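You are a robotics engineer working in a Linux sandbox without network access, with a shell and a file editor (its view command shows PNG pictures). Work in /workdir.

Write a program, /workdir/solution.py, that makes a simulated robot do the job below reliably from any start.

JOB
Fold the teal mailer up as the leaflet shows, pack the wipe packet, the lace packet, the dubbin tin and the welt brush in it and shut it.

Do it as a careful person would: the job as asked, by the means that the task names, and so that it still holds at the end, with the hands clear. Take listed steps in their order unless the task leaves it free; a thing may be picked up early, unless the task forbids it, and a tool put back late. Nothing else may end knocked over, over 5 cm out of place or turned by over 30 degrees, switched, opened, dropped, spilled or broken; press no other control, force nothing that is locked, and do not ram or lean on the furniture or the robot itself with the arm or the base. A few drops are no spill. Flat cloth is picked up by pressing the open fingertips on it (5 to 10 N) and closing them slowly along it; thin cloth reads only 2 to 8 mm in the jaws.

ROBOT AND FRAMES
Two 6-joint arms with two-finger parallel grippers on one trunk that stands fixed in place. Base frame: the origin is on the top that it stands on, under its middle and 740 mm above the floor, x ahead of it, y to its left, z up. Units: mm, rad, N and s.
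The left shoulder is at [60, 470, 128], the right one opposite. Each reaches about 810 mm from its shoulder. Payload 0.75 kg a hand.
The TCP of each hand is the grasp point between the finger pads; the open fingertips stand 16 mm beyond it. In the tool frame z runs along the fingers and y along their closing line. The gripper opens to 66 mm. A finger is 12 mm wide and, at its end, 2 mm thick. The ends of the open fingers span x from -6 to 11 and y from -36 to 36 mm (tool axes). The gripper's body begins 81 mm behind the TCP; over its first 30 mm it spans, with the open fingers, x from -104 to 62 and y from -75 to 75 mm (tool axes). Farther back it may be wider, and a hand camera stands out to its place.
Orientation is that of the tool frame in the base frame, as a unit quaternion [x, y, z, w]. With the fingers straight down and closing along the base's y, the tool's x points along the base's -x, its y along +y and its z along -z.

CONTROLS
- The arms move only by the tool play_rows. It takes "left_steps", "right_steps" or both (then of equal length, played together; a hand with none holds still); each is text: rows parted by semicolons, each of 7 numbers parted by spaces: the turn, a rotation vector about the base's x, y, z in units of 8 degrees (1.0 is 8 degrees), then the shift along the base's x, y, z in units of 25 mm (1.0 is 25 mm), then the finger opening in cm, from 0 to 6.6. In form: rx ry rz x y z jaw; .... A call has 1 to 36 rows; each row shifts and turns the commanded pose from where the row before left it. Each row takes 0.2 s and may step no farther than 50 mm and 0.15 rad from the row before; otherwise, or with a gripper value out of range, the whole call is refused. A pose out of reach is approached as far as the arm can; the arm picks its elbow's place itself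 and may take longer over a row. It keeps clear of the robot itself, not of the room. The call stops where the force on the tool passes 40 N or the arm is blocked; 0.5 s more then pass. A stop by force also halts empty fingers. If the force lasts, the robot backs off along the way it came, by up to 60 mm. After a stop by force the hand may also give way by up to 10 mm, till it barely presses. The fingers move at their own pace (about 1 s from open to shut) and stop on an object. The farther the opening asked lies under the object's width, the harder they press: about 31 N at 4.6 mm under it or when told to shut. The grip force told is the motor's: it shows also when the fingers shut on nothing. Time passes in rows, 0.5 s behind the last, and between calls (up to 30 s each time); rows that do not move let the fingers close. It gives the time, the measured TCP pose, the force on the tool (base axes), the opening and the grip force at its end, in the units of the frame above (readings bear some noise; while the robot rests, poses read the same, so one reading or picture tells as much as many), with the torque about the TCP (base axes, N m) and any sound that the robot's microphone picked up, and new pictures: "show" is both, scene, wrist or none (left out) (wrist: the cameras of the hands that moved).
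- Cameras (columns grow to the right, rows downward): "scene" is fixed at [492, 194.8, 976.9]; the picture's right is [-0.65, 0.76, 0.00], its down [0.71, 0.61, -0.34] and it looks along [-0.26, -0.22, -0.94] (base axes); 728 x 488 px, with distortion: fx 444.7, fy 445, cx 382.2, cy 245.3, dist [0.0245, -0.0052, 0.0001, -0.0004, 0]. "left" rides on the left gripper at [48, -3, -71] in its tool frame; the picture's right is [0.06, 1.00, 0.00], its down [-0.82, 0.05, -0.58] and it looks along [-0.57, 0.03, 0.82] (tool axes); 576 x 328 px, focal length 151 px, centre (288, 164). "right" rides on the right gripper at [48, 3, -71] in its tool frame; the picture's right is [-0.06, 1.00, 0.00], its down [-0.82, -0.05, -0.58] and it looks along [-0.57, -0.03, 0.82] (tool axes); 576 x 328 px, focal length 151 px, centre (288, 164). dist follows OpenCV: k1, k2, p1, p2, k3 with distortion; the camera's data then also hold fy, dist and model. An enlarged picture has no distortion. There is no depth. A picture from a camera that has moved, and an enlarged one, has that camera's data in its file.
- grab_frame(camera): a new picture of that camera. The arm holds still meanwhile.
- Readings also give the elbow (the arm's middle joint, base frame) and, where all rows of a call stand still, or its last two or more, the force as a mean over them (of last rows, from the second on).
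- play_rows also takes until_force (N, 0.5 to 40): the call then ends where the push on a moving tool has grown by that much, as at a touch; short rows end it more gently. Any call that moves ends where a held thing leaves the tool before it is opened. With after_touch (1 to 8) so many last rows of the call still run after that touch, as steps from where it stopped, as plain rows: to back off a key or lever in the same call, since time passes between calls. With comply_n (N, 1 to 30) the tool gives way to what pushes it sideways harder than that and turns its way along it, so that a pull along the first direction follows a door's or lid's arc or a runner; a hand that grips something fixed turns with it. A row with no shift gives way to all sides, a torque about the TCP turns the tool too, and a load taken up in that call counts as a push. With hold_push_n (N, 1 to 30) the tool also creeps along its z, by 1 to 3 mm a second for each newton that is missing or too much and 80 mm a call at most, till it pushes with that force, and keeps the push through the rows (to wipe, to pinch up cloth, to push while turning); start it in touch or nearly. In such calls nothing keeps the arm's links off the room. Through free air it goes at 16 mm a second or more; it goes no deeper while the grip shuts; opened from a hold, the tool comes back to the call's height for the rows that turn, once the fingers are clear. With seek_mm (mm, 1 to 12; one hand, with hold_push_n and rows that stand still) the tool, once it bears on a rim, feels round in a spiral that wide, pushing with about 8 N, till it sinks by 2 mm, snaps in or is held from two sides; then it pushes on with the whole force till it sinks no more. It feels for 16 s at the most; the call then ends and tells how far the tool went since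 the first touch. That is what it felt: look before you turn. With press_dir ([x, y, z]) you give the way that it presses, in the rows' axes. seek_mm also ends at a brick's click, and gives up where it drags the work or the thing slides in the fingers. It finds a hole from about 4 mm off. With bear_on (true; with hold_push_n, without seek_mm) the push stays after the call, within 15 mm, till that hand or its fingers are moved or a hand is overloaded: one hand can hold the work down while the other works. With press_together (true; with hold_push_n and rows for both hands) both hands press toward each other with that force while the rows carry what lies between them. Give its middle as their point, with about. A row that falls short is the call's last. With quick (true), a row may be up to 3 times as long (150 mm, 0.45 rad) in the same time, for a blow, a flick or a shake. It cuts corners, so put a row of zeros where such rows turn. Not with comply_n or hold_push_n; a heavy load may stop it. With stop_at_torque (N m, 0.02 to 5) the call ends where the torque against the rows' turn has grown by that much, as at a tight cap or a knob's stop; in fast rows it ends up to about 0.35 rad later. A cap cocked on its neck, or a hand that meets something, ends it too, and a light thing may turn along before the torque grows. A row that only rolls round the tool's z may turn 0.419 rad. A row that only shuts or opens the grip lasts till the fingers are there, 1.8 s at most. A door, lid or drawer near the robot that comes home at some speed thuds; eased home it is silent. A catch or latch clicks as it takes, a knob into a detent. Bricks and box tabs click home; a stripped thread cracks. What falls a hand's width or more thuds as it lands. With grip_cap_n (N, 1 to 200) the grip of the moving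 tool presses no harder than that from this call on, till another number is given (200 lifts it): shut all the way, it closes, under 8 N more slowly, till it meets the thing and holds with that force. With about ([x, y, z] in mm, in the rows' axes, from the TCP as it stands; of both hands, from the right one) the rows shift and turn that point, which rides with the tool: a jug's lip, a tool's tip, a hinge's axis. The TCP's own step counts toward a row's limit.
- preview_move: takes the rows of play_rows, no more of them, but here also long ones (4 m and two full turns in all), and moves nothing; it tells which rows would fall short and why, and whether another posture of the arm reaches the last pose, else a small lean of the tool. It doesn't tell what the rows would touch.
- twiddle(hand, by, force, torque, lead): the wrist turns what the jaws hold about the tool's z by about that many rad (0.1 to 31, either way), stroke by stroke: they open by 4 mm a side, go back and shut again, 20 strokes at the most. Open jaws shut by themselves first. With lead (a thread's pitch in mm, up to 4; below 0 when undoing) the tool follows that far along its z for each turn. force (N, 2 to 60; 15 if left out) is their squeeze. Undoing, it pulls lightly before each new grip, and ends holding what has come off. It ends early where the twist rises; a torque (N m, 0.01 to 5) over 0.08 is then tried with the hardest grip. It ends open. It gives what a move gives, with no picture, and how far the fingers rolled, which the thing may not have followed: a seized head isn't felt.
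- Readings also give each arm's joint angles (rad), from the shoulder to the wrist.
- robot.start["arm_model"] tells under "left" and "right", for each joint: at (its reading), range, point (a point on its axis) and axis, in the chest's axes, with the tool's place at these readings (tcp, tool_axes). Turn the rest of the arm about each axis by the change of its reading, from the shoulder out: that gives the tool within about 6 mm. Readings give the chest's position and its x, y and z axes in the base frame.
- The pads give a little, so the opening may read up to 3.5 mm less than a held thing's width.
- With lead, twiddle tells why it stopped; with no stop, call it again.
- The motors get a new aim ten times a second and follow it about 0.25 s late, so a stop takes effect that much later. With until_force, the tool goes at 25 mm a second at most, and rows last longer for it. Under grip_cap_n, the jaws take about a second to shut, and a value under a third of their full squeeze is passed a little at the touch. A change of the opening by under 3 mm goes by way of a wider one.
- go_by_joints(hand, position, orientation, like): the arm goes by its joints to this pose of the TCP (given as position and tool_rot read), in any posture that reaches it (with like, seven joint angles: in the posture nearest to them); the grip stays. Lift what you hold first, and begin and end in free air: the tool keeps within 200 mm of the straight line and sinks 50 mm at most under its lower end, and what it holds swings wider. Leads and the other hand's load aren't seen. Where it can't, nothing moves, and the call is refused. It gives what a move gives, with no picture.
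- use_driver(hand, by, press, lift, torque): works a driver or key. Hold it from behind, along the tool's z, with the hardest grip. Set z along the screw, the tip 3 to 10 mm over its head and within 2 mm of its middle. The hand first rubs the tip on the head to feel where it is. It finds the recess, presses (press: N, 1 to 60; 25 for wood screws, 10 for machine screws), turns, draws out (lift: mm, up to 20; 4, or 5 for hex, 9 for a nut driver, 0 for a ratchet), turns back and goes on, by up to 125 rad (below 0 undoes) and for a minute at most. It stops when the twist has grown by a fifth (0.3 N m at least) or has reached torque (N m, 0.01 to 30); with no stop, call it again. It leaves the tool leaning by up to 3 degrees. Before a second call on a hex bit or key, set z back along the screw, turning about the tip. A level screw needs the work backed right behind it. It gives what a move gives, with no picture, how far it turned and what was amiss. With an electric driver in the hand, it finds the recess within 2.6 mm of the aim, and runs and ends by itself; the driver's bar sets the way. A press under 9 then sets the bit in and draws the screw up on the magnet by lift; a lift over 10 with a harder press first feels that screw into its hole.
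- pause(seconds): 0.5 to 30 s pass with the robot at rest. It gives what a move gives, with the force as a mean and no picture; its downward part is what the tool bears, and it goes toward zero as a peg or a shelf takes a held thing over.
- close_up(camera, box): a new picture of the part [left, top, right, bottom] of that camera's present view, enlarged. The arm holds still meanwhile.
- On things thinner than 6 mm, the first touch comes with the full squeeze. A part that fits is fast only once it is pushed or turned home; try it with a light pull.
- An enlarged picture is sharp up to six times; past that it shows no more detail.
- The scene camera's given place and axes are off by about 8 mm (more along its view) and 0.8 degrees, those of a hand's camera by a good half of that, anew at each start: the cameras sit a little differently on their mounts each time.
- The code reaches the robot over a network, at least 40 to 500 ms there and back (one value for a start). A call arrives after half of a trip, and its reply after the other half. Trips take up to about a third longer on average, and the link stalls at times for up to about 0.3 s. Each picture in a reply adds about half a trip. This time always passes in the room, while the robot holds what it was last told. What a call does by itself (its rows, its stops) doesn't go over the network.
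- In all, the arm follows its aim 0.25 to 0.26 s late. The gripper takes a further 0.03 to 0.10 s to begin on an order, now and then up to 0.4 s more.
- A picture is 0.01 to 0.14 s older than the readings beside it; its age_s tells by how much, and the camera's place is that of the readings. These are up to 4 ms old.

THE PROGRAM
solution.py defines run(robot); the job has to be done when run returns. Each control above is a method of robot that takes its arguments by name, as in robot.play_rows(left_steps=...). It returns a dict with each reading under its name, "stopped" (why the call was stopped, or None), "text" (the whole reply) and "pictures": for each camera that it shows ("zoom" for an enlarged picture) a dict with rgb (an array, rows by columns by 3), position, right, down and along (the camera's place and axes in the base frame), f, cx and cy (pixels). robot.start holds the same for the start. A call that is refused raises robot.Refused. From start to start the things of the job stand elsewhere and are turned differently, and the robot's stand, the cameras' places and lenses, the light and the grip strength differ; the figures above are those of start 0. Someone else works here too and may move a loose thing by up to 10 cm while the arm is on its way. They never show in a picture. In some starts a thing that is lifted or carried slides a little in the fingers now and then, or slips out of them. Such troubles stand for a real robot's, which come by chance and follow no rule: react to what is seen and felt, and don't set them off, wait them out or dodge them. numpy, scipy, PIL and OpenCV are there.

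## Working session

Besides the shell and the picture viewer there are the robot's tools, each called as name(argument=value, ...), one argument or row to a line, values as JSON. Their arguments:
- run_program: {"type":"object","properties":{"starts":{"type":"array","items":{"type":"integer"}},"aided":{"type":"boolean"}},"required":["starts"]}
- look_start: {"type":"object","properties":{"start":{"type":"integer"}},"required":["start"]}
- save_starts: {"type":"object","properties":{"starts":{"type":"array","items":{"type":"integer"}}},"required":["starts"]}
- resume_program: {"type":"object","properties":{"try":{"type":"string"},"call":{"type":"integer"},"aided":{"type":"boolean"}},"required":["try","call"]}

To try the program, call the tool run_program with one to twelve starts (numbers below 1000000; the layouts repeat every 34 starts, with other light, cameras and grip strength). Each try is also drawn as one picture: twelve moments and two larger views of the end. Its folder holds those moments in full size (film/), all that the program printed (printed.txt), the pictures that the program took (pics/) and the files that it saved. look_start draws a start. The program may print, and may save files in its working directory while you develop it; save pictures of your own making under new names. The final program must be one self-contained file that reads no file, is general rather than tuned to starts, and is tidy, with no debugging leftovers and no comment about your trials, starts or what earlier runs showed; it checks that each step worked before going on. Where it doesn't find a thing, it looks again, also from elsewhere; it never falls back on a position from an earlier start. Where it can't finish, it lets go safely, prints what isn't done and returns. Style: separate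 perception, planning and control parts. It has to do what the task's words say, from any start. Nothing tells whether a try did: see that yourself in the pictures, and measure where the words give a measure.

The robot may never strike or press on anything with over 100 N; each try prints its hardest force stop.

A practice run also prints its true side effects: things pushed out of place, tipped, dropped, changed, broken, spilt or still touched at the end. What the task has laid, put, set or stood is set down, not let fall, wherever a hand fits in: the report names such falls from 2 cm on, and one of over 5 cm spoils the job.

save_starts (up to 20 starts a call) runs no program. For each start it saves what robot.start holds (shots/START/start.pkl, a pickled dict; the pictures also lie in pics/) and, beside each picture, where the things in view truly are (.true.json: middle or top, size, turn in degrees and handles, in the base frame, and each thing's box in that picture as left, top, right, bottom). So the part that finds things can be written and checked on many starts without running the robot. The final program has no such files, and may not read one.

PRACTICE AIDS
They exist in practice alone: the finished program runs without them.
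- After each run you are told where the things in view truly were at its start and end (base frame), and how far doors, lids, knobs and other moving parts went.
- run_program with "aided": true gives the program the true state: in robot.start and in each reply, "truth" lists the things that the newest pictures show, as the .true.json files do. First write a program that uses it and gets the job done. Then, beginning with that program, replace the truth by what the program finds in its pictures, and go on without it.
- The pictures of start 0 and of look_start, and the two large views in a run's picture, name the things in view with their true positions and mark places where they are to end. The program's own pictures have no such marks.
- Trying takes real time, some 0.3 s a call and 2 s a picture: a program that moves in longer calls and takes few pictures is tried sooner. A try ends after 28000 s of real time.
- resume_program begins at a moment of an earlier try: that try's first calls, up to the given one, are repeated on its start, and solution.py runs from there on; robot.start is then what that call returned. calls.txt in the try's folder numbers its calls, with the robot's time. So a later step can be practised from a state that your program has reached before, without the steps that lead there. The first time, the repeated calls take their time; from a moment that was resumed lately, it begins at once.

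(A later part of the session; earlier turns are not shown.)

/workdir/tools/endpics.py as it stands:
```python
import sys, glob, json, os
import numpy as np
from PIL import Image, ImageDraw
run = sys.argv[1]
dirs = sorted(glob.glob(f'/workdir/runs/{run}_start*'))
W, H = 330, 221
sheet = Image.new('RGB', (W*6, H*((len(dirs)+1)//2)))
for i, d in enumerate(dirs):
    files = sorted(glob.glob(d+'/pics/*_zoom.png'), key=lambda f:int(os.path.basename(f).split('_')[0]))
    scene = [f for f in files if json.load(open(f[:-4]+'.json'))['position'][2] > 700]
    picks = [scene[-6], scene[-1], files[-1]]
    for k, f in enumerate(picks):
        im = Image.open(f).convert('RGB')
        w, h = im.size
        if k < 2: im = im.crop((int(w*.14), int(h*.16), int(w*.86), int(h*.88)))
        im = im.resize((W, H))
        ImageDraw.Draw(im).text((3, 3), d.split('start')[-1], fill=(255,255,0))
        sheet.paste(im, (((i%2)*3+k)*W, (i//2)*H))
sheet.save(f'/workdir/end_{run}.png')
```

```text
truly, at the end (base frame, mm): teal mailer middle [179.0, 1.0, 2.0], turned 87.0 degrees; lace packet middle [175.0, 29.0, 12.0], turned 178.0 degrees; welt brush middle [175.0, 29.0, 30.0], turned 177.0 degrees; teal mailer right wall top middle [184.0, 96.0, 63.0], turned to 88.7 degrees (shut 90.0, open 0.0); teal mailer left wall top middle [175.0, -94.0, 63.0], turned to 88.3 degrees (shut 90.0, open 0.0); teal mailer left front ear middle [210.0, -95.0, 33.0], turned to 89.5 degrees (shut 90.0, open 0.0); teal mailer right outer wall middle [184.0, 100.0, 32.0], turned to 89.5 degrees (shut 90.0, open 0.0); teal mailer left outer wall middle [174.0, -97.0, 32.0], turned to 89.5 degrees (shut 90.0, open 0.0); teal mailer right front ear middle [220.0, 95.0, 33.0], turned to 89.5 degrees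 (shut 90.0, open 0.0); teal mailer right lid wing middle [177.0, 89.0, 39.0], turned to 88.9 degrees (shut 90.0, open 0.0); teal mailer left lid wing middle [168.0, -86.0, 39.0], turned to 88.9 degrees (shut 90.0, open 0.0); teal mailer right inner wall middle [184.0, 93.0, 33.0], turned to 90.6 degrees (shut 90.0, open 0.0); teal mailer left inner wall middle [175.0, -90.0, 33.0], turned to 91.0 degrees (shut 90.0, open 0.0); teal mailer right back ear middle [148.0, 98.0, 33.0], turned to 89.5 degrees (shut 90.0, open 0.0); teal mailer left back ear middle [139.0, -92.0, 33.0], turned to 89.5 degrees (shut 90.0, open 0.0); teal mailer lid middle [172.0, 2.0, 61.0], turned to 96.9 degrees (shut 90.0, open 0.0)
truly, parts that move: teal mailer left front ear turns from 90 (shut) to 0 (open) degrees: -0 at the start, -74.5 to 138 on the way, 89.5 at the end; teal mailer left outer wall turns from 90 (shut) to 0 (open) degrees: -0 at the start, -0 to 90 on the way, 89.5 at the end; teal mailer front wall turns from 90 (shut) to 0 (open) degrees: 0 at the start, 0 to 160.5 on the way, 85.3 at the end; teal mailer left wall top turns from 90 (shut) to 0 (open) degrees: 0 at the start, 0 to 88.8 on the way, 88.3 at the end; teal mailer right inner wall turns from 90 (shut) to 0 (open) degrees: 0 at the start, 0 to 110.6 on the way, 90.6 at the end; teal mailer right wall top turns from 90 (shut) to 0 (open) degrees: 0 at the start, 0 to 97 on the way, 88.7 at the end; teal mailer left inner wall turns from 90 (shut) to 0 (open) degrees: 0 at the start, 0 to 110.6 on the way, 91 at the end; teal mailer right outer wall turns from 90 (shut) to 0 (open) degrees: -0 at the start, -0.2 to 90.2 on the way, 89.5 at the end
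The mailer is folded, packed and shut.

start 6149: the program ran to its end; ended at 844 s after 617 calls; force stops 0; side effects: none; picture: runs/089_start6149/film.png
truly, at the start (base frame, mm): teal mailer middle [244.0, -17.0, 2.0], turned 98.0 degrees; wipe packet middle [169.0, 271.0, 9.0], turned 157.0 degrees; teal mailer inside top [240.0, -17.0, 3.0], turned 98.0 degrees; lace packet middle [348.0, 339.0, 9.0], turned 77.0 degrees; dubbin tin middle [361.0, -384.0, 9.0], turned 70.0 degrees; welt brush middle [239.0, -318.0, 10.0], turned -63.0 degrees; teal mailer right front ear middle [315.0, 115.0, 2.0], turned to -0.0 degrees (shut 90.0, open 0.0); teal mailer right outer wall middle [227.0, 111.0, 2.0], turned to -0.0 degrees (shut 90.0, open 0.0); teal mailer right wall top middle [222.0, 145.0, 2.0], turned to 0.0 degrees (shut 90.0, open 0.0); teal mailer right inner wall middle [218.0, 178.0, 2.0], turned to 0.0 degrees (shut 90.0, open 0.0); teal mailer front wall middle [333.0, -4.0, 2.0], turned to 0.0 degrees (shut 90.0, open 0.0); teal mailer left wall top middle [267.0, -178.0, 2.0], turned to 0.0 degrees (shut 90.0, open 0.0); teal mailer left inner wall middle [271.0, -211.0, 2.0], turned to 0.0 degrees (shut 90.0, open 0.0); teal mailer left outer wall middle [262.0, -144.0, 2.0], turned to -0.0 degrees (shut 90.0, open 0.0); teal mailer left front ear middle [348.0, -125.0, 2.0], turned to -0.0 degrees (shut 90.0, open 0.0); teal mailer right back ear middle [141.0, 91.0, 2.0], turned to 0.0 degrees (shut 90.0, open 0.0)
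truly, at the end (base frame, mm): teal mailer middle [164.0, -2.0, 2.0], turned 85.0 degrees; wipe packet middle [156.0, -32.0, 12.0], turned 175.0 degrees; teal mailer inside top [160.0, -1.0, 3.0], turned 85.0 degrees; lace packet middle [159.0, 29.0, 12.0], turned -5.0 degrees; teal mailer left wall top middle [155.0, -97.0, 63.0], turned to 88.1 degrees (shut 90.0, open 0.0); teal mailer right wall top middle [173.0, 93.0, 63.0], turned to 88.2 degrees (shut 90.0, open 0.0); teal mailer left front ear middle [190.0, -100.0, 33.0], turned to 89.5 degrees (shut 90.0, open 0.0); teal mailer left outer wall middle [154.0, -100.0, 32.0], turned to 89.5 degrees (shut 90.0, open 0.0); teal mailer right outer wall middle [173.0, 96.0, 32.0], turned to 89.5 degrees (shut 90.0, open 0.0); teal mailer right front ear middle [208.0, 90.0, 33.0], turned to 89.5 degrees (shut 90.0, open 0.0); teal mailer right lid wing middle [165.0, 86.0, 40.0], turned to 88.9 degrees (shut 90.0, open 0.0); teal mailer left lid wing middle [149.0, -88.0, 40.0], turned to 88.9 degrees (shut 90.0, open 0.0); teal mailer left inner wall middle [155.0, -93.0, 33.0], turned to 91.2 degrees (shut 90.0, open 0.0); teal mailer right inner wall middle [172.0, 89.0, 33.0], turned to 91.1 degrees (shut 90.0, open 0.0); teal mailer right back ear middle [137.0, 96.0, 33.0], turned to 89.5 degrees (shut 90.0, open 0.0); teal mailer left back ear middle [119.0, -93.0, 33.0], turned to 89.5 degrees (shut 90.0, open 0.0)
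truly, parts that move: teal mailer right front ear turns from 90 (shut) to 0 (open) degrees: -0 at the start, -77 to 131.2 on the way, 89.5 at the end; teal mailer right outer wall turns from 90 (shut) to 0 (open) degrees: -0 at the start, -0 to 90 on the way, 89.5 at the end; teal mailer right wall top turns from 90 (shut) to 0 (open) degrees: 0 at the start, 0 to 91.4 on the way, 88.2 at the end; teal mailer right inner wall turns from 90 (shut) to 0 (open) degrees: 0 at the start, 0 to 111.1 on the way, 91.1 at the end; teal mailer front wall turns from 90 (shut) to 0 (open) degrees: 0 at the start, 0 to 161 on the way, 84.2 at the end; teal mailer left wall top turns from 90 (shut) to 0 (open) degrees: 0 at the start, 0 to 88.5 on the way, 88.1 at the end; teal mailer left inner wall turns from 90 (shut) to 0 (open) degrees: 0 at the start, 0 to 110.8 on the way, 91.2 at the end; teal mailer left outer wall turns from 90 (shut) to 0 (open) degrees: -0 at the start, -0 to 90 on the way, 89.5 at the end
The mailer is folded, packed and shut.

start 6150: the program ran to its end; ended at 847 s after 630 calls; force stops 0; side effects: none; picture: runs/089_start6150/film.png
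truly, at the start (base frame, mm): teal mailer middle [271.0, -25.0, 2.0], turned 67.0 degrees; wipe packet middle [193.0, 244.0, 9.0], turned -153.0 degrees; teal mailer inside top [267.0, -24.0, 3.0], turned 67.0 degrees; lace packet middle [270.0, 376.0, 9.0], turned -27.0 degrees; dubbin tin middle [50.0, -204.0, 9.0], turned -74.0 degrees; welt brush middle [192.0, -307.0, 10.0], turned -14.0 degrees; teal mailer left outer wall middle [220.0, -144.0, 2.0], turned to -0.0 degrees (shut 90.0, open 0.0); teal mailer left front ear middle [305.0, -171.0, 2.0], turned to -0.0 degrees (shut 90.0, open 0.0); teal mailer left wall top middle [207.0, -175.0, 2.0], turned to 0.0 degrees (shut 90.0, open 0.0); teal mailer front wall middle [353.0, -60.0, 2.0], turned to 0.0 degrees (shut 90.0, open 0.0); teal mailer left inner wall middle [194.0, -206.0, 2.0], turned to 0.0 degrees (shut 90.0, open 0.0); teal mailer left back ear middle [142.0, -102.0, 2.0], turned to 0.0 degrees (shut 90.0, open 0.0); teal mailer back wall middle [188.0, 10.0, 2.0], turned to -0.0 degrees (shut 90.0, open 0.0); teal mailer right inner wall middle [347.0, 156.0, 2.0], turned to 0.0 degrees (shut 90.0, open 0.0); teal mailer right wall top middle [334.0, 125.0, 2.0], turned to 0.0 degrees (shut 90.0, open 0.0); teal mailer right outer wall middle [321.0, 94.0, 2.0], turned to -0.0 degrees (shut 90.0, open 0.0)
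truly, at the end (base frame, mm): teal mailer middle [174.0, -3.0, 2.0], turned 82.0 degrees; wipe packet middle [165.0, -34.0, 12.0], turned 172.0 degrees; teal mailer inside top [170.0, -2.0, 3.0], turned 82.0 degrees; lace packet middle [173.0, 26.0, 12.0], turned -8.0 degrees; teal mailer left wall top middle [160.0, -97.0, 63.0], turned to 88.2 degrees (shut 90.0, open 0.0); teal mailer right wall top middle [187.0, 92.0, 63.0], turned to 88.5 degrees (shut 90.0, open 0.0); teal mailer left front ear middle [195.0, -102.0, 33.0], turned to 89.5 degrees (shut 90.0, open 0.0); teal mailer left outer wall middle [159.0, -100.0, 32.0], turned to 89.5 degrees (shut 90.0, open 0.0); teal mailer right outer wall middle [188.0, 95.0, 32.0], turned to 89.5 degrees (shut 90.0, open 0.0); teal mailer right lid wing middle [180.0, 85.0, 40.0], turned to 88.9 degrees (shut 90.0, open 0.0); teal mailer left lid wing middle [154.0, -88.0, 40.0], turned to 88.9 degrees (shut 90.0, open 0.0); teal mailer left inner wall middle [160.0, -93.0, 33.0], turned to 91.2 degrees (shut 90.0, open 0.0); teal mailer right back ear middle [152.0, 97.0, 33.0], turned to 89.5 degrees (shut 90.0, open 0.0); teal mailer right inner wall middle [187.0, 88.0, 33.0], turned to 90.8 degrees (shut 90.0, open 0.0); teal mailer right front ear middle [222.0, 86.0, 33.0], turned to 89.5 degrees (shut 90.0, open 0.0); teal mailer left back ear middle [124.0, -92.0, 33.0], turned to 89.5 degrees (shut 90.0, open 0.0)
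truly, parts that move: teal mailer left outer wall turns from 90 (shut) to 0 (open) degrees: -0 at the start, -0 to 90 on the way, 89.5 at the end; teal mailer left front ear turns from 90 (shut) to 0 (open) degrees: -0 at the start, -77 to 138.6 on the way, 89.5 at the end; teal mailer left wall top turns from 90 (shut) to 0 (open) degrees: 0 at the start, 0 to 88.4 on the way, 88.2 at the end; teal mailer front wall turns from 90 (shut) to 0 (open) degrees: 0 at the start, 0 to 161 on the way, 84.9 at the end; teal mailer left inner wall turns from 90 (shut) to 0 (open) degrees: 0 at the start, 0 to 111 on the way, 91.2 at the end; teal mailer left back ear turns from 90 (shut) to 0 (open) degrees: 0 at the start, 0 to 92.4 on the way, 89.5 at the end; teal mailer back wall turns from 90 (shut) to 0 (open) degrees: -0 at the start, -0.3 to 89.2 on the way, 84.2 at the end; teal mailer right inner wall turns from 90 (shut) to 0 (open) degrees: 0 at the start, 0 to 106.8 on the way, 90.8 at the end
The mailer is folded, packed and shut.

start 6151: the program ran to its end; ended at 846 s after 639 calls; force stops 0; side effects: none; picture: runs/089_start6151/film.png
truly, at the start (base frame, mm): teal mailer middle [232.0, 52.0, 2.0], turned 77.0 degrees; wipe packet middle [196.0, 391.0, 9.0], turned -129.0 degrees; teal mailer inside top [228.0, 53.0, 3.0], turned 77.0 degrees; lace packet middle [307.0, 376.0, 9.0], turned 51.0 degrees; dubbin tin middle [240.0, -291.0, 9.0], turned 13.0 degrees; welt brush middle [123.0, -341.0, 10.0], turned 153.0 degrees; teal mailer left front ear middle [290.0, -86.0, 2.0], turned to -0.0 degrees (shut 90.0, open 0.0); teal mailer left outer wall middle [203.0, -73.0, 2.0], turned to -0.0 degrees (shut 90.0,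 open 0.0); teal mailer left wall top middle [195.0, -106.0, 2.0], turned to 0.0 degrees (shut 90.0, open 0.0); teal mailer front wall middle [319.0, 32.0, 2.0], turned to 0.0 degrees (shut 90.0, open 0.0); teal mailer left inner wall middle [187.0, -139.0, 2.0], turned to 0.0 degrees (shut 90.0, open 0.0); teal mailer right inner wall middle [277.0, 243.0, 2.0], turned to 0.0 degrees (shut 90.0, open 0.0); teal mailer right front ear middle [346.0, 150.0, 2.0], turned to -0.0 degrees (shut 90.0, open 0.0); teal mailer right wall top middle [269.0, 211.0, 2.0], turned to 0.0 degrees (shut 90.0, open 0.0); teal mailer right outer wall middle [262.0, 178.0, 2.0], turned to -0.0 degrees (shut 90.0, open 0.0); teal mailer left back ear middle [119.0, -46.0, 2.0], turned to 0.0 degrees (shut 90.0, open 0.0)
truly, at the end (base frame, mm): teal mailer middle [172.0, 1.0, 2.0], turned 86.0 degrees; wipe packet middle [163.0, -28.0, 12.0], turned 176.0 degrees; lace packet middle [170.0, 32.0, 12.0], turned -4.0 degrees; dubbin tin middle [166.0, -26.0, 29.0], turned -7.0 degrees; teal mailer right wall top middle [179.0, 96.0, 63.0], turned to 88.7 degrees (shut 90.0, open 0.0); teal mailer left wall top middle [166.0, -94.0, 63.0], turned to 88.5 degrees (shut 90.0, open 0.0); teal mailer left front ear middle [201.0, -96.0, 33.0], turned to 89.5 degrees (shut 90.0, open 0.0); teal mailer right outer wall middle [179.0, 100.0, 32.0], turned to 89.5 degrees (shut 90.0, open 0.0); teal mailer right front ear middle [215.0, 94.0, 33.0], turned to 89.5 degrees (shut 90.0, open 0.0); teal mailer right lid wing middle [172.0, 89.0, 40.0], turned to 88.9 degrees (shut 90.0, open 0.0); teal mailer left outer wall middle [165.0, -97.0, 32.0], turned to 89.5 degrees (shut 90.0, open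 0.0); teal mailer right inner wall middle [179.0, 93.0, 33.0], turned to 90.6 degrees (shut 90.0, open 0.0); teal mailer left lid wing middle [160.0, -85.0, 40.0], turned to 88.9 degrees (shut 90.0, open 0.0); teal mailer right back ear middle [143.0, 99.0, 33.0], turned to 89.5 degrees (shut 90.0, open 0.0); teal mailer left inner wall middle [166.0, -90.0, 33.0], turned to 90.8 degrees (shut 90.0, open 0.0); teal mailer left back ear middle [130.0, -91.0, 33.0], turned to 89.5 degrees (shut 90.0, open 0.0)
truly, parts that move: teal mailer left front ear turns from 90 (shut) to 0 (open) degrees: -0 at the start, -76.2 to 130.9 on the way, 89.5 at the end; teal mailer left outer wall turns from 90 (shut) to 0 (open) degrees: -0 at the start, -0.1 to 90.1 on the way, 89.5 at the end; teal mailer left wall top turns from 90 (shut) to 0 (open) degrees: 0 at the start, 0 to 88.8 on the way, 88.5 at the end; teal mailer front wall turns from 90 (shut) to 0 (open) degrees: 0 at the start, 0 to 160.8 on the way, 84.2 at the end; teal mailer left inner wall turns from 90 (shut) to 0 (open) degrees: 0 at the start, 0 to 110.8 on the way, 90.8 at the end; teal mailer right inner wall turns from 90 (shut) to 0 (open) degrees: 0 at the start, 0 to 111.2 on the way, 90.6 at the end; teal mailer right front ear turns from 90 (shut) to 0 (open) degrees: -0 at the start, -76.2 to 128.6 on the way, 89.5 at the end; teal mailer right wall top turns from 90 (shut) to 0 (open) degrees: 0 at the start, 0 to 96 on the way, 88.7 at the end
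The mailer is folded, packed and shut.

start 6152: the program ran to its end; ended at 896 s after 650 calls; force stops 0; side effects: none; picture: runs/089_start6152/film.png
truly, at the start (base frame, mm): teal mailer middle [200.0, -22.0, 2.0], turned 102.0 degrees; wipe packet middle [29.0, 184.0, 9.0], turned -30.0 degrees; teal mailer inside top [196.0, -23.0, 3.0], turned 102.0 degrees; lace packet middle [256.0, 279.0, 9.0], turned 171.0 degrees; dubbin tin middle [274.0, -329.0, 9.0], turned -58.0 degrees; welt brush middle [85.0, -275.0, 10.0], turned -55.0 degrees; teal mailer front wall middle [287.0, -3.0, 2.0], turned to 0.0 degrees (shut 90.0, open 0.0); teal mailer right front ear middle [261.0, 115.0, 2.0], turned to -0.0 degrees (shut 90.0, open 0.0); teal mailer left inner wall middle [242.0, -214.0, 2.0], turned to 0.0 degrees (shut 90.0, open 0.0); teal mailer left front ear middle [312.0, -122.0, 2.0], turned to -0.0 degrees (shut 90.0, open 0.0); teal mailer left wall top middle [234.0, -181.0, 2.0], turned to 0.0 degrees (shut 90.0, open 0.0); teal mailer right outer wall middle [173.0, 104.0, 2.0], turned to -0.0 degrees (shut 90.0, open 0.0); teal mailer left outer wall middle [227.0, -148.0, 2.0], turned to -0.0 degrees (shut 90.0, open 0.0); teal mailer right wall top middle [166.0, 137.0, 2.0], turned to 0.0 degrees (shut 90.0, open 0.0); teal mailer right inner wall middle [159.0, 170.0, 2.0], turned to 0.0 degrees (shut 90.0, open 0.0); teal mailer left back ear middle [139.0, -159.0, 2.0], turned to 0.0 degrees (shut 90.0, open 0.0)
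truly, at the end (base frame, mm): teal mailer middle [169.0, -2.0, 2.0], turned 84.0 degrees; lace packet middle [168.0, 27.0, 12.0], turned 174.0 degrees; dubbin tin middle [161.0, -33.0, 29.0], turned -65.0 degrees; teal mailer right wall top middle [180.0, 93.0, 63.0], turned to 88.7 degrees (shut 90.0, open 0.0); teal mailer left wall top middle [159.0, -96.0, 63.0], turned to 88.5 degrees (shut 90.0, open 0.0); teal mailer left front ear middle [194.0, -100.0, 33.0], turned to 89.5 degrees (shut 90.0, open 0.0); teal mailer right outer wall middle [181.0, 96.0, 32.0], turned to 89.5 degrees (shut 90.0, open 0.0); teal mailer left outer wall middle [158.0, -100.0, 32.0], turned to 89.5 degrees (shut 90.0, open 0.0); teal mailer right lid wing middle [173.0, 86.0, 40.0], turned to 88.9 degrees (shut 90.0, open 0.0); teal mailer right front ear middle [216.0, 89.0, 33.0], turned to 89.5 degrees (shut 90.0, open 0.0); teal mailer right inner wall middle [180.0, 89.0, 33.0], turned to 90.6 degrees (shut 90.0, open 0.0); teal mailer left lid wing middle [153.0, -88.0, 40.0], turned to 88.9 degrees (shut 90.0, open 0.0); teal mailer right back ear middle [145.0, 97.0, 33.0], turned to 89.5 degrees (shut 90.0, open 0.0); teal mailer left inner wall middle [159.0, -92.0, 33.0], turned to 90.8 degrees (shut 90.0, open 0.0); teal mailer left back ear middle [123.0, -92.0, 33.0], turned to 89.5 degrees (shut 90.0, open 0.0); teal mailer lid middle [162.0, -1.0, 63.0], turned to 95.3 degrees (shut 90.0, open 0.0)
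truly, parts that move: teal mailer front wall turns from 90 (shut) to 0 (open) degrees: 0 at the start, 0 to 160.8 on the way, 84.3 at the end; teal mailer right front ear turns from 90 (shut) to 0 (open) degrees: -0 at the start, -76.1 to 119.7 on the way, 89.5 at the end; teal mailer left inner wall turns from 90 (shut) to 0 (open) degrees: 0 at the start, 0 to 110.6 on the way, 90.8 at the end; teal mailer left front ear turns from 90 (shut) to 0 (open) degrees: -0 at the start, -76.1 to 139.7 on the way, 89.5 at the end; teal mailer left wall top turns from 90 (shut) to 0 (open) degrees: 0 at the start, 0 to 88.9 on the way, 88.5 at the end; teal mailer right outer wall turns from 90 (shut) to 0 (open) degrees: -0 at the start, -0 to 90.4 on the way, 89.5 at the end; teal mailer left outer wall turns from 90 (shut) to 0 (open) degrees: -0 at the start, -0 to 90 on the way, 89.5 at the end; teal mailer right wall top turns from 90 (shut) to 0 (open) degrees: 0 at the start, 0 to 97 on the way, 88.7 at the end
The mailer is folded, packed and shut.

start 6153: the program ran to its end; ended at 925 s after 609 calls; force stops 0; side effects: none; picture: runs/089_start6153/film.png
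truly, at the start (base frame, mm): teal mailer middle [197.0, 7.0, 2.0], turned 77.0 degrees; wipe packet middle [261.0, 357.0, 9.0], turned 62.0 degrees; teal mailer inside top [193.0, 8.0, 3.0], turned 77.0 degrees; lace packet middle [115.0, 284.0, 9.0], turned 151.0 degrees; dubbin tin middle [240.0, -284.0, 9.0], turned -75.0 degrees; welt brush middle [0.0, -309.0, 10.0], turned 116.0 degrees; teal mailer left front ear middle [256.0, -131.0, 2.0], turned to -0.0 degrees (shut 90.0, open 0.0); teal mailer right front ear middle [311.0, 105.0, 2.0], turned to -0.0 degrees (shut 90.0, open 0.0); teal mailer front wall middle [284.0, -13.0, 2.0], turned to 0.0 degrees (shut 90.0, open 0.0); teal mailer right inner wall middle [242.0, 198.0, 2.0], turned to 0.0 degrees (shut 90.0, open 0.0); teal mailer right wall top middle [234.0, 166.0, 2.0], turned to 0.0 degrees (shut 90.0, open 0.0); teal mailer right outer wall middle [227.0, 133.0, 2.0], turned to -0.0 degrees (shut 90.0, open 0.0); teal mailer left outer wall middle [168.0, -118.0, 2.0], turned to -0.0 degrees (shut 90.0, open 0.0); teal mailer left wall top middle [160.0, -151.0, 2.0], turned to 0.0 degrees (shut 90.0, open 0.0); teal mailer left inner wall middle [153.0, -184.0, 2.0], turned to 0.0 degrees (shut 90.0, open 0.0); teal mailer right back ear middle [139.0, 145.0, 2.0], turned to 0.0 degrees (shut 90.0, open 0.0)
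truly, at the end (base frame, mm): teal mailer middle [163.0, -4.0, 2.0], turned 87.0 degrees; wipe packet middle [157.0, -36.0, 12.0], turned -3.0 degrees; dubbin tin middle [156.0, -37.0, 29.0], turned -94.0 degrees; teal mailer left wall top middle [158.0, -99.0, 63.0], turned to 88.1 degrees (shut 90.0, open 0.0); teal mailer right wall top middle [169.0, 91.0, 63.0], turned to 88.4 degrees (shut 90.0, open 0.0); teal mailer left front ear middle [193.0, -101.0, 33.0], turned to 89.5 degrees (shut 90.0, open 0.0); teal mailer left outer wall middle [157.0, -103.0, 32.0], turned to 89.5 degrees (shut 90.0, open 0.0); teal mailer left lid wing middle [151.0, -91.0, 40.0], turned to 88.9 degrees (shut 90.0, open 0.0); teal mailer left inner wall middle [158.0, -96.0, 33.0], turned to 91.2 degrees (shut 90.0, open 0.0); teal mailer right outer wall middle [169.0, 94.0, 32.0], turned to 89.5 degrees (shut 90.0, open 0.0); teal mailer right front ear middle [204.0, 89.0, 33.0], turned to 89.5 degrees (shut 90.0, open 0.0); teal mailer right lid wing middle [162.0, 83.0, 40.0], turned to 88.9 degrees (shut 90.0, open 0.0); teal mailer right inner wall middle [169.0, 87.0, 33.0], turned to 90.9 degrees (shut 90.0, open 0.0); teal mailer left back ear middle [122.0, -97.0, 33.0], turned to 89.5 degrees (shut 90.0, open 0.0); teal mailer right back ear middle [133.0, 93.0, 33.0], turned to 89.5 degrees (shut 90.0, open 0.0); teal mailer lid middle [156.0, -4.0, 62.0], turned to 95.9 degrees (shut 90.0, open 0.0)
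truly, parts that move: teal mailer left front ear turns from 90 (shut) to 0 (open) degrees: -0 at the start, -76.5 to 140 on the way, 89.5 at the end; teal mailer right front ear turns from 90 (shut) to 0 (open) degrees: -0 at the start, -76.5 to 142 on the way, 89.5 at the end; teal mailer front wall turns from 90 (shut) to 0 (open) degrees: 0 at the start, 0 to 160.9 on the way, 85.1 at the end; teal mailer right inner wall turns from 90 (shut) to 0 (open) degrees: 0 at the start, 0 to 109.8 on the way, 90.9 at the end; teal mailer right wall top turns from 90 (shut) to 0 (open) degrees: 0 at the start, 0 to 97.7 on the way, 88.4 at the end; teal mailer right outer wall turns from 90 (shut) to 0 (open) degrees: -0 at the start, -0 to 90.3 on the way, 89.5 at the end; teal mailer left outer wall turns from 90 (shut) to 0 (open) degrees: -0 at the start, -0 to 90 on the way, 89.5 at the end; teal mailer left wall top turns from 90 (shut) to 0 (open) degrees: 0 at the start, 0 to 88.5 on the way, 88.1 at the end
The mailer is folded, packed and shut.
```

```bash
cd /workdir; python3 tools/endpics.py 089
```

```text
(no output)
```

View /workdir/end_089.png

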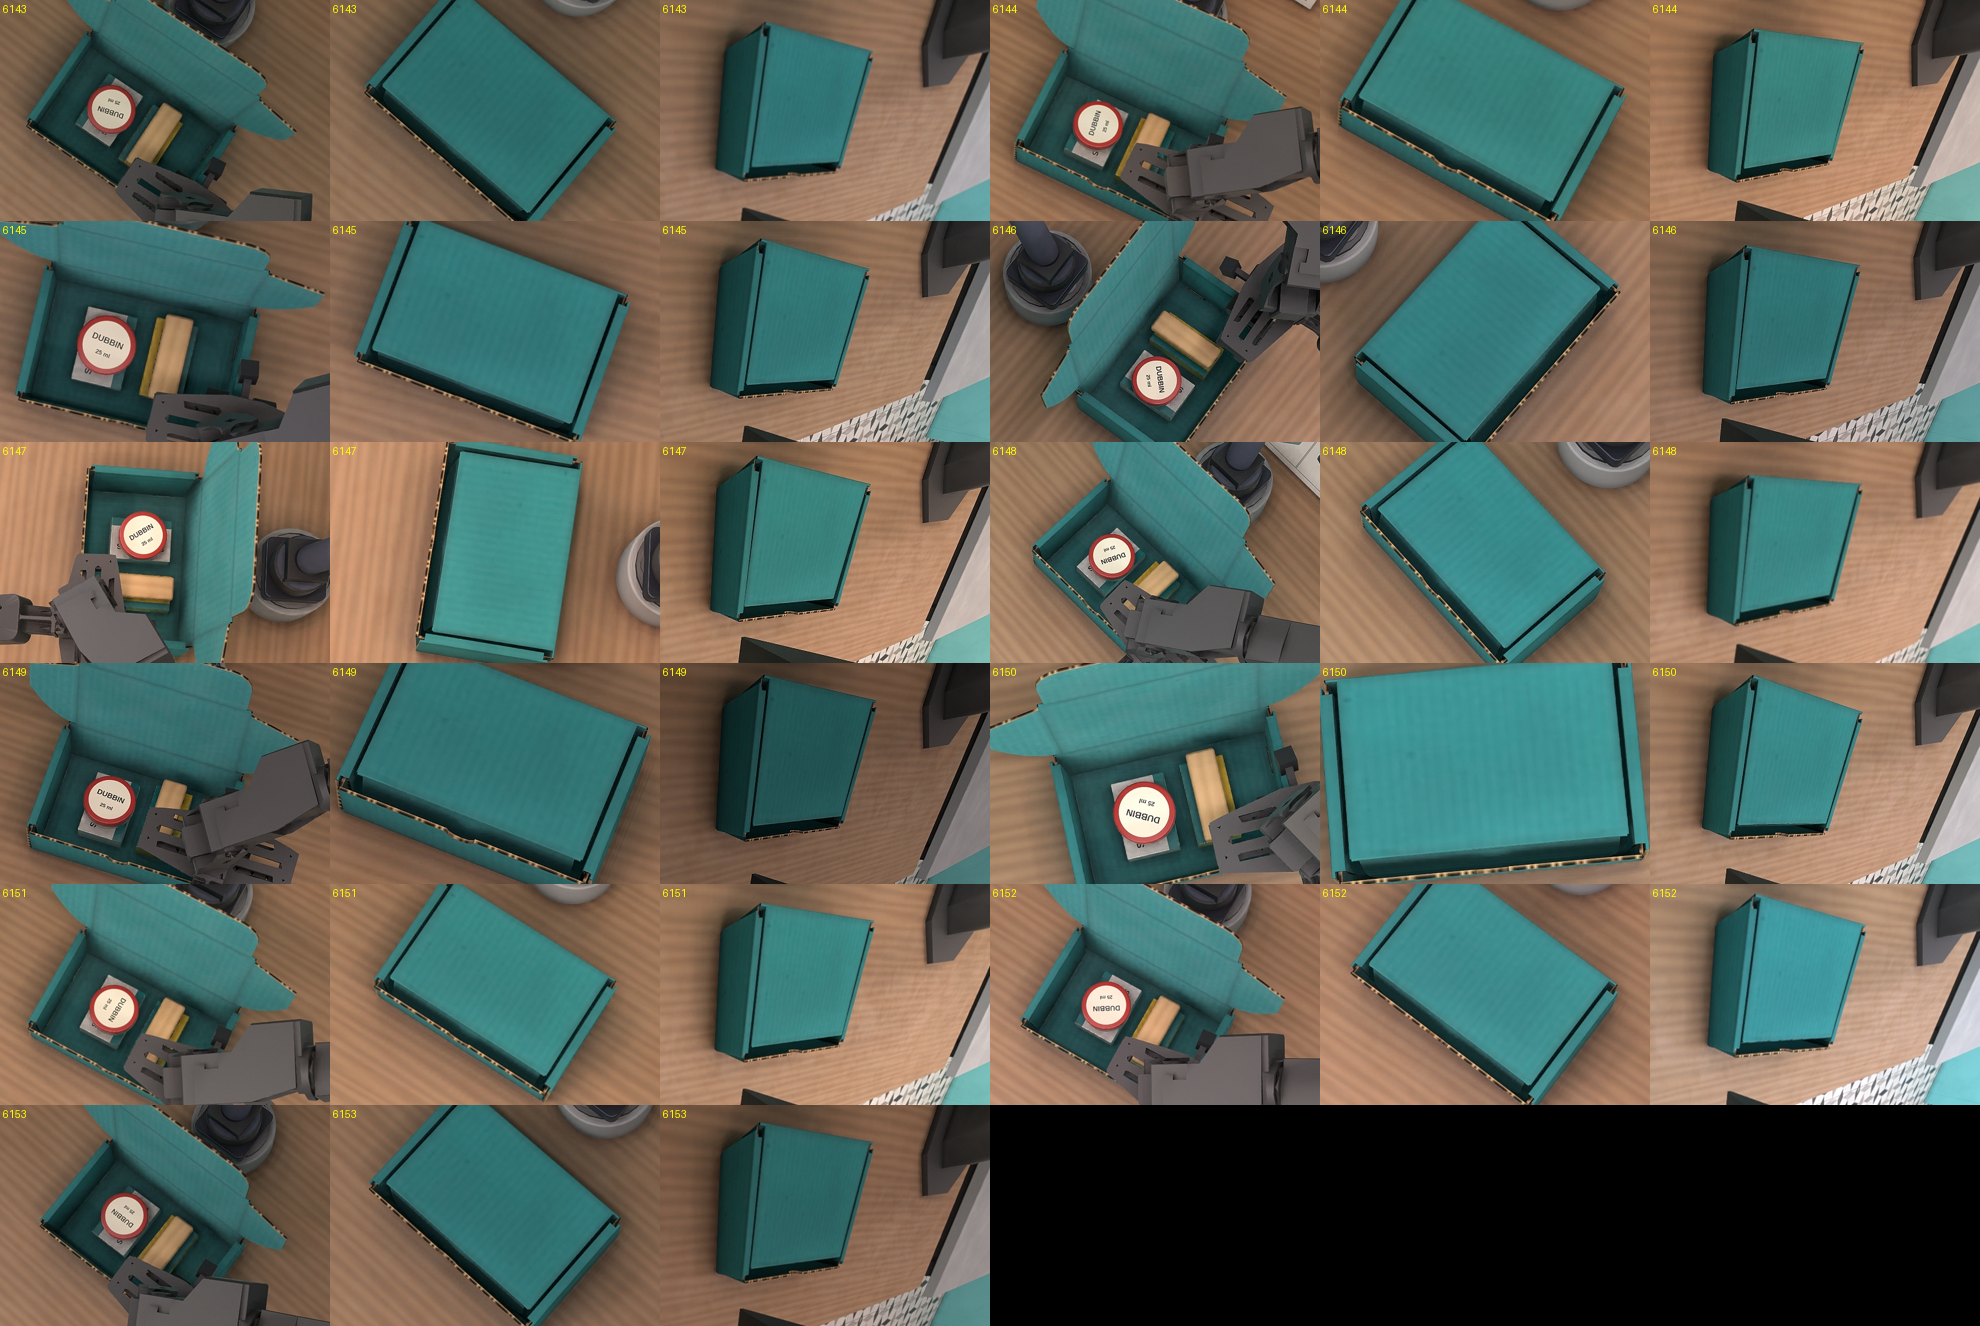

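run_program(
  starts=[6120,6121,6122,6123,6124,6125,6126,6127,6128,6134,6136],
  aided=false,
)

```text
start 6120: the program ran to its end; ended at 1119 s after 666 calls; force stops 0; side effects: none; picture: runs/090_start6120/film.png
truly, at the start (base frame, mm): teal mailer middle [184.0, -3.0, 2.0], turned 117.0 degrees; wipe packet middle [172.0, 371.0, 9.0], turned -140.0 degrees; teal mailer inside top [180.0, -5.0, 3.0], turned 117.0 degrees; lace packet middle [269.0, 247.0, 9.0], turned -138.0 degrees; dubbin tin middle [244.0, -330.0, 9.0], turned -134.0 degrees; welt brush middle [137.0, -298.0, 10.0], turned -66.0 degrees; teal mailer left inner wall middle [273.0, -178.0, 2.0], turned to 0.0 degrees (shut 90.0, open 0.0); teal mailer left wall top middle [258.0, -148.0, 2.0], turned to 0.0 degrees (shut 90.0, open 0.0); teal mailer left front ear middle [318.0, -71.0, 2.0], turned to -0.0 degrees (shut 90.0, open 0.0); teal mailer left outer wall middle [243.0, -118.0, 2.0], turned to -0.0 degrees (shut 90.0, open 0.0); teal mailer right front ear middle [207.0, 145.0, 2.0], turned to -0.0 degrees (shut 90.0, open 0.0); teal mailer front wall middle [263.0, 38.0, 2.0], turned to 0.0 degrees (shut 90.0, open 0.0); teal mailer left back ear middle [161.0, -151.0, 2.0], turned to 0.0 degrees (shut 90.0, open 0.0); teal mailer right outer wall middle [125.0, 112.0, 2.0], turned to -0.0 degrees (shut 90.0, open 0.0); teal mailer right wall top middle [110.0, 142.0, 2.0], turned to 0.0 degrees (shut 90.0, open 0.0); teal mailer right inner wall middle [94.0, 171.0, 2.0], turned to 0.0 degrees (shut 90.0, open 0.0)
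truly, at the end (base frame, mm): teal mailer middle [175.0, 7.0, 2.0], turned 85.0 degrees; wipe packet middle [167.0, -24.0, 12.0], turned 174.0 degrees; teal mailer inside top [171.0, 7.0, 3.0], turned 85.0 degrees; lace packet middle [171.0, 37.0, 12.0], turned 175.0 degrees; teal mailer right wall top middle [184.0, 102.0, 63.0], turned to 89.2 degrees (shut 90.0, open 0.0); teal mailer left wall top middle [167.0, -88.0, 63.0], turned to 88.7 degrees (shut 90.0, open 0.0); teal mailer right outer wall middle [184.0, 105.0, 32.0], turned to 89.5 degrees (shut 90.0, open 0.0); teal mailer right lid wing middle [177.0, 94.0, 40.0], turned to 88.9 degrees (shut 90.0, open 0.0); teal mailer right back ear middle [148.0, 105.0, 33.0], turned to 89.5 degrees (shut 90.0, open 0.0); teal mailer right front ear middle [219.0, 98.0, 33.0], turned to 89.5 degrees (shut 90.0, open 0.0); teal mailer right inner wall middle [184.0, 98.0, 33.0], turned to 90.1 degrees (shut 90.0, open 0.0); teal mailer left front ear middle [202.0, -91.0, 33.0], turned to 89.5 degrees (shut 90.0, open 0.0); teal mailer left outer wall middle [166.0, -91.0, 32.0], turned to 89.5 degrees (shut 90.0, open 0.0); teal mailer left lid wing middle [161.0, -80.0, 40.0], turned to 88.9 degrees (shut 90.0, open 0.0); teal mailer left inner wall middle [167.0, -84.0, 33.0], turned to 90.6 degrees (shut 90.0, open 0.0); teal mailer left back ear middle [131.0, -85.0, 33.0], turned to 89.5 degrees (shut 90.0, open 0.0)
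truly, parts that move: teal mailer left inner wall turns from 90 (shut) to 0 (open) degrees: 0 at the start, 0 to 110.3 on the way, 90.6 at the end; teal mailer left wall top turns from 90 (shut) to 0 (open) degrees: 0 at the start, 0 to 89.2 on the way, 88.7 at the end; teal mailer left front ear turns from 90 (shut) to 0 (open) degrees: -0 at the start, -77.4 to 139.3 on the way, 89.5 at the end; teal mailer left outer wall turns from 90 (shut) to 0 (open) degrees: -0 at the start, -0.2 to 90.4 on the way, 89.5 at the end; teal mailer right front ear turns from 90 (shut) to 0 (open) degrees: -0 at the start, -77.4 to 140.7 on the way, 89.5 at the end; teal mailer front wall turns from 90 (shut) to 0 (open) degrees: 0 at the start, -0.1 to 161.1 on the way, 84.9 at the end; teal mailer left back ear turns from 90 (shut) to 0 (open) degrees: 0 at the start, 0 to 106.6 on the way, 89.5 at the end; teal mailer right outer wall turns from 90 (shut) to 0 (open) degrees: -0 at the start, -0.1 to 90.4 on the way, 89.5 at the end
fold the front wall: the front wall stayed flat
The mailer is folded, packed and shut.

start 6121: the program ran to its end; ended at 858 s after 625 calls; force stops 0; side effects: none; picture: runs/090_start6121/film.png
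truly, at the start (base frame, mm): teal mailer middle [239.0, -37.0, 2.0], turned 81.0 degrees; wipe packet middle [6.0, 264.0, 9.0], turned -32.0 degrees; teal mailer inside top [235.0, -36.0, 3.0], turned 81.0 degrees; lace packet middle [312.0, 249.0, 9.0], turned 15.0 degrees; dubbin tin middle [249.0, -357.0, 9.0], turned -163.0 degrees; welt brush middle [26.0, -283.0, 10.0], turned 63.0 degrees; teal mailer right outer wall middle [259.0, 91.0, 2.0], turned to -0.0 degrees (shut 90.0, open 0.0); teal mailer right front ear middle [345.0, 70.0, 2.0], turned to -0.0 degrees (shut 90.0, open 0.0); teal mailer right wall top middle [264.0, 124.0, 2.0], turned to 0.0 degrees (shut 90.0, open 0.0); teal mailer right inner wall middle [269.0, 157.0, 2.0], turned to 0.0 degrees (shut 90.0, open 0.0); teal mailer front wall middle [327.0, -50.0, 2.0], turned to 0.0 degrees (shut 90.0, open 0.0); teal mailer right back ear middle [170.0, 97.0, 2.0], turned to 0.0 degrees (shut 90.0, open 0.0); teal mailer left front ear middle [307.0, -170.0, 2.0], turned to -0.0 degrees (shut 90.0, open 0.0); teal mailer back wall middle [150.0, -23.0, 2.0], turned to -0.0 degrees (shut 90.0, open 0.0); teal mailer left wall top middle [214.0, -197.0, 2.0], turned to 0.0 degrees (shut 90.0, open 0.0); teal mailer left outer wall middle [219.0, -164.0, 2.0], turned to -0.0 degrees (shut 90.0, open 0.0)
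truly, at the end (base frame, mm): teal mailer middle [173.0, 0.0, 2.0], turned 86.0 degrees; teal mailer inside top [169.0, 1.0, 3.0], turned 86.0 degrees; lace packet middle [168.0, 31.0, 12.0], turned -4.0 degrees; teal mailer right wall top middle [179.0, 95.0, 63.0], turned to 88.4 degrees (shut 90.0, open 0.0); teal mailer left wall top middle [167.0, -95.0, 63.0], turned to 87.9 degrees (shut 90.0, open 0.0); teal mailer left front ear middle [203.0, -97.0, 33.0], turned to 89.5 degrees (shut 90.0, open 0.0); teal mailer right outer wall middle [180.0, 99.0, 32.0], turned to 89.5 degrees (shut 90.0, open 0.0); teal mailer left outer wall middle [167.0, -98.0, 32.0], turned to 89.5 degrees (shut 90.0, open 0.0); teal mailer right front ear middle [215.0, 93.0, 33.0], turned to 89.5 degrees (shut 90.0, open 0.0); teal mailer right inner wall middle [179.0, 92.0, 33.0], turned to 91.0 degrees (shut 90.0, open 0.0); teal mailer left inner wall middle [167.0, -91.0, 33.0], turned to 91.4 degrees (shut 90.0, open 0.0); teal mailer left lid wing middle [160.0, -86.0, 38.0], turned to 89.0 degrees (shut 90.0, open 0.0); teal mailer right back ear middle [144.0, 98.0, 33.0], turned to 89.5 degrees (shut 90.0, open 0.0); teal mailer left back ear middle [131.0, -92.0, 33.0], turned to 89.5 degrees (shut 90.0, open 0.0); teal mailer lid middle [166.0, 1.0, 61.0], turned to 97.0 degrees (shut 90.0, open 0.0); teal mailer tuck flap middle [226.0, -3.0, 33.0], turned to 81.4 degrees (shut 90.0, open 0.0)
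truly, parts that move: teal mailer right outer wall turns from 90 (shut) to 0 (open) degrees: -0 at the start, -0 to 90.1 on the way, 89.5 at the end; teal mailer right front ear turns from 90 (shut) to 0 (open) degrees: -0 at the start, -76.7 to 126.3 on the way, 89.5 at the end; teal mailer right wall top turns from 90 (shut) to 0 (open) degrees: 0 at the start, 0 to 96.1 on the way, 88.4 at the end; teal mailer right inner wall turns from 90 (shut) to 0 (open) degrees: 0 at the start, 0 to 104.5 on the way, 91 at the end; teal mailer front wall turns from 90 (shut) to 0 (open) degrees: 0 at the start, 0 to 160.9 on the way, 84.2 at the end; teal mailer right back ear turns from 90 (shut) to 0 (open) degrees: 0 at the start, 0 to 90 on the way, 89.5 at the end; teal mailer left front ear turns from 90 (shut) to 0 (open) degrees: -0 at the start, -76.7 to 131.4 on the way, 89.5 at the end; teal mailer back wall turns from 90 (shut) to 0 (open) degrees: -0 at the start, -0.3 to 89.1 on the way, 84.2 at the end
The mailer is folded, packed and shut.

start 6122: the program ran to its end; ended at 879 s after 667 calls; force stops 0; side effects: none; picture: runs/090_start6122/film.png
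truly, at the start (base frame, mm): teal mailer middle [213.0, 105.0, 2.0], turned 89.0 degrees; wipe packet middle [5.0, 303.0, 9.0], turned -147.0 degrees; teal mailer inside top [209.0, 105.0, 3.0], turned 89.0 degrees; lace packet middle [230.0, 488.0, 9.0], turned 103.0 degrees; dubbin tin middle [295.0, -185.0, 9.0], turned 44.0 degrees; welt brush middle [23.0, -152.0, 10.0], turned -140.0 degrees; teal mailer right inner wall middle [217.0, 301.0, 2.0], turned to 0.0 degrees (shut 90.0, open 0.0); teal mailer right wall top middle [216.0, 268.0, 2.0], turned to 0.0 degrees (shut 90.0, open 0.0); teal mailer right front ear middle [303.0, 225.0, 2.0], turned to -0.0 degrees (shut 90.0, open 0.0); teal mailer right outer wall middle [215.0, 234.0, 2.0], turned to -0.0 degrees (shut 90.0, open 0.0); teal mailer right back ear middle [127.0, 228.0, 2.0], turned to 0.0 degrees (shut 90.0, open 0.0); teal mailer front wall middle [302.0, 104.0, 2.0], turned to 0.0 degrees (shut 90.0, open 0.0); teal mailer right lid wing middle [37.0, 218.0, 2.0], turned to 0.0 degrees (shut 90.0, open 0.0); teal mailer back wall middle [123.0, 107.0, 2.0], turned to -0.0 degrees (shut 90.0, open 0.0)
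truly, at the end (base frame, mm): teal mailer middle [165.0, -1.0, 2.0], turned 82.0 degrees; lace packet middle [166.0, 31.0, 12.0], turned 172.0 degrees; dubbin tin middle [157.0, -30.0, 29.0], turned 33.0 degrees; teal mailer right wall top middle [178.0, 93.0, 63.0], turned to 88.6 degrees (shut 90.0, open 0.0); teal mailer left wall top middle [152.0, -95.0, 63.0], turned to 88.3 degrees (shut 90.0, open 0.0); teal mailer left front ear middle [187.0, -100.0, 33.0], turned to 89.5 degrees (shut 90.0, open 0.0); teal mailer right outer wall middle [178.0, 97.0, 32.0], turned to 89.5 degrees (shut 90.0, open 0.0); teal mailer right front ear middle [213.0, 88.0, 33.0], turned to 89.5 degrees (shut 90.0, open 0.0); teal mailer left outer wall middle [151.0, -99.0, 32.0], turned to 89.5 degrees (shut 90.0, open 0.0); teal mailer right inner wall middle [177.0, 90.0, 33.0], turned to 90.7 degrees (shut 90.0, open 0.0); teal mailer right back ear middle [142.0, 98.0, 33.0], turned to 89.5 degrees (shut 90.0, open 0.0); teal mailer left inner wall middle [152.0, -92.0, 33.0], turned to 91.0 degrees (shut 90.0, open 0.0); teal mailer left lid wing middle [146.0, -87.0, 38.0], turned to 89.0 degrees (shut 90.0, open 0.0); teal mailer left back ear middle [116.0, -90.0, 33.0], turned to 89.5 degrees (shut 90.0, open 0.0); teal mailer lid middle [157.0, 0.0, 61.0], turned to 97.0 degrees (shut 90.0, open 0.0); teal mailer tuck flap middle [217.0, -8.0, 33.0], turned to 81.5 degrees (shut 90.0, open 0.0)
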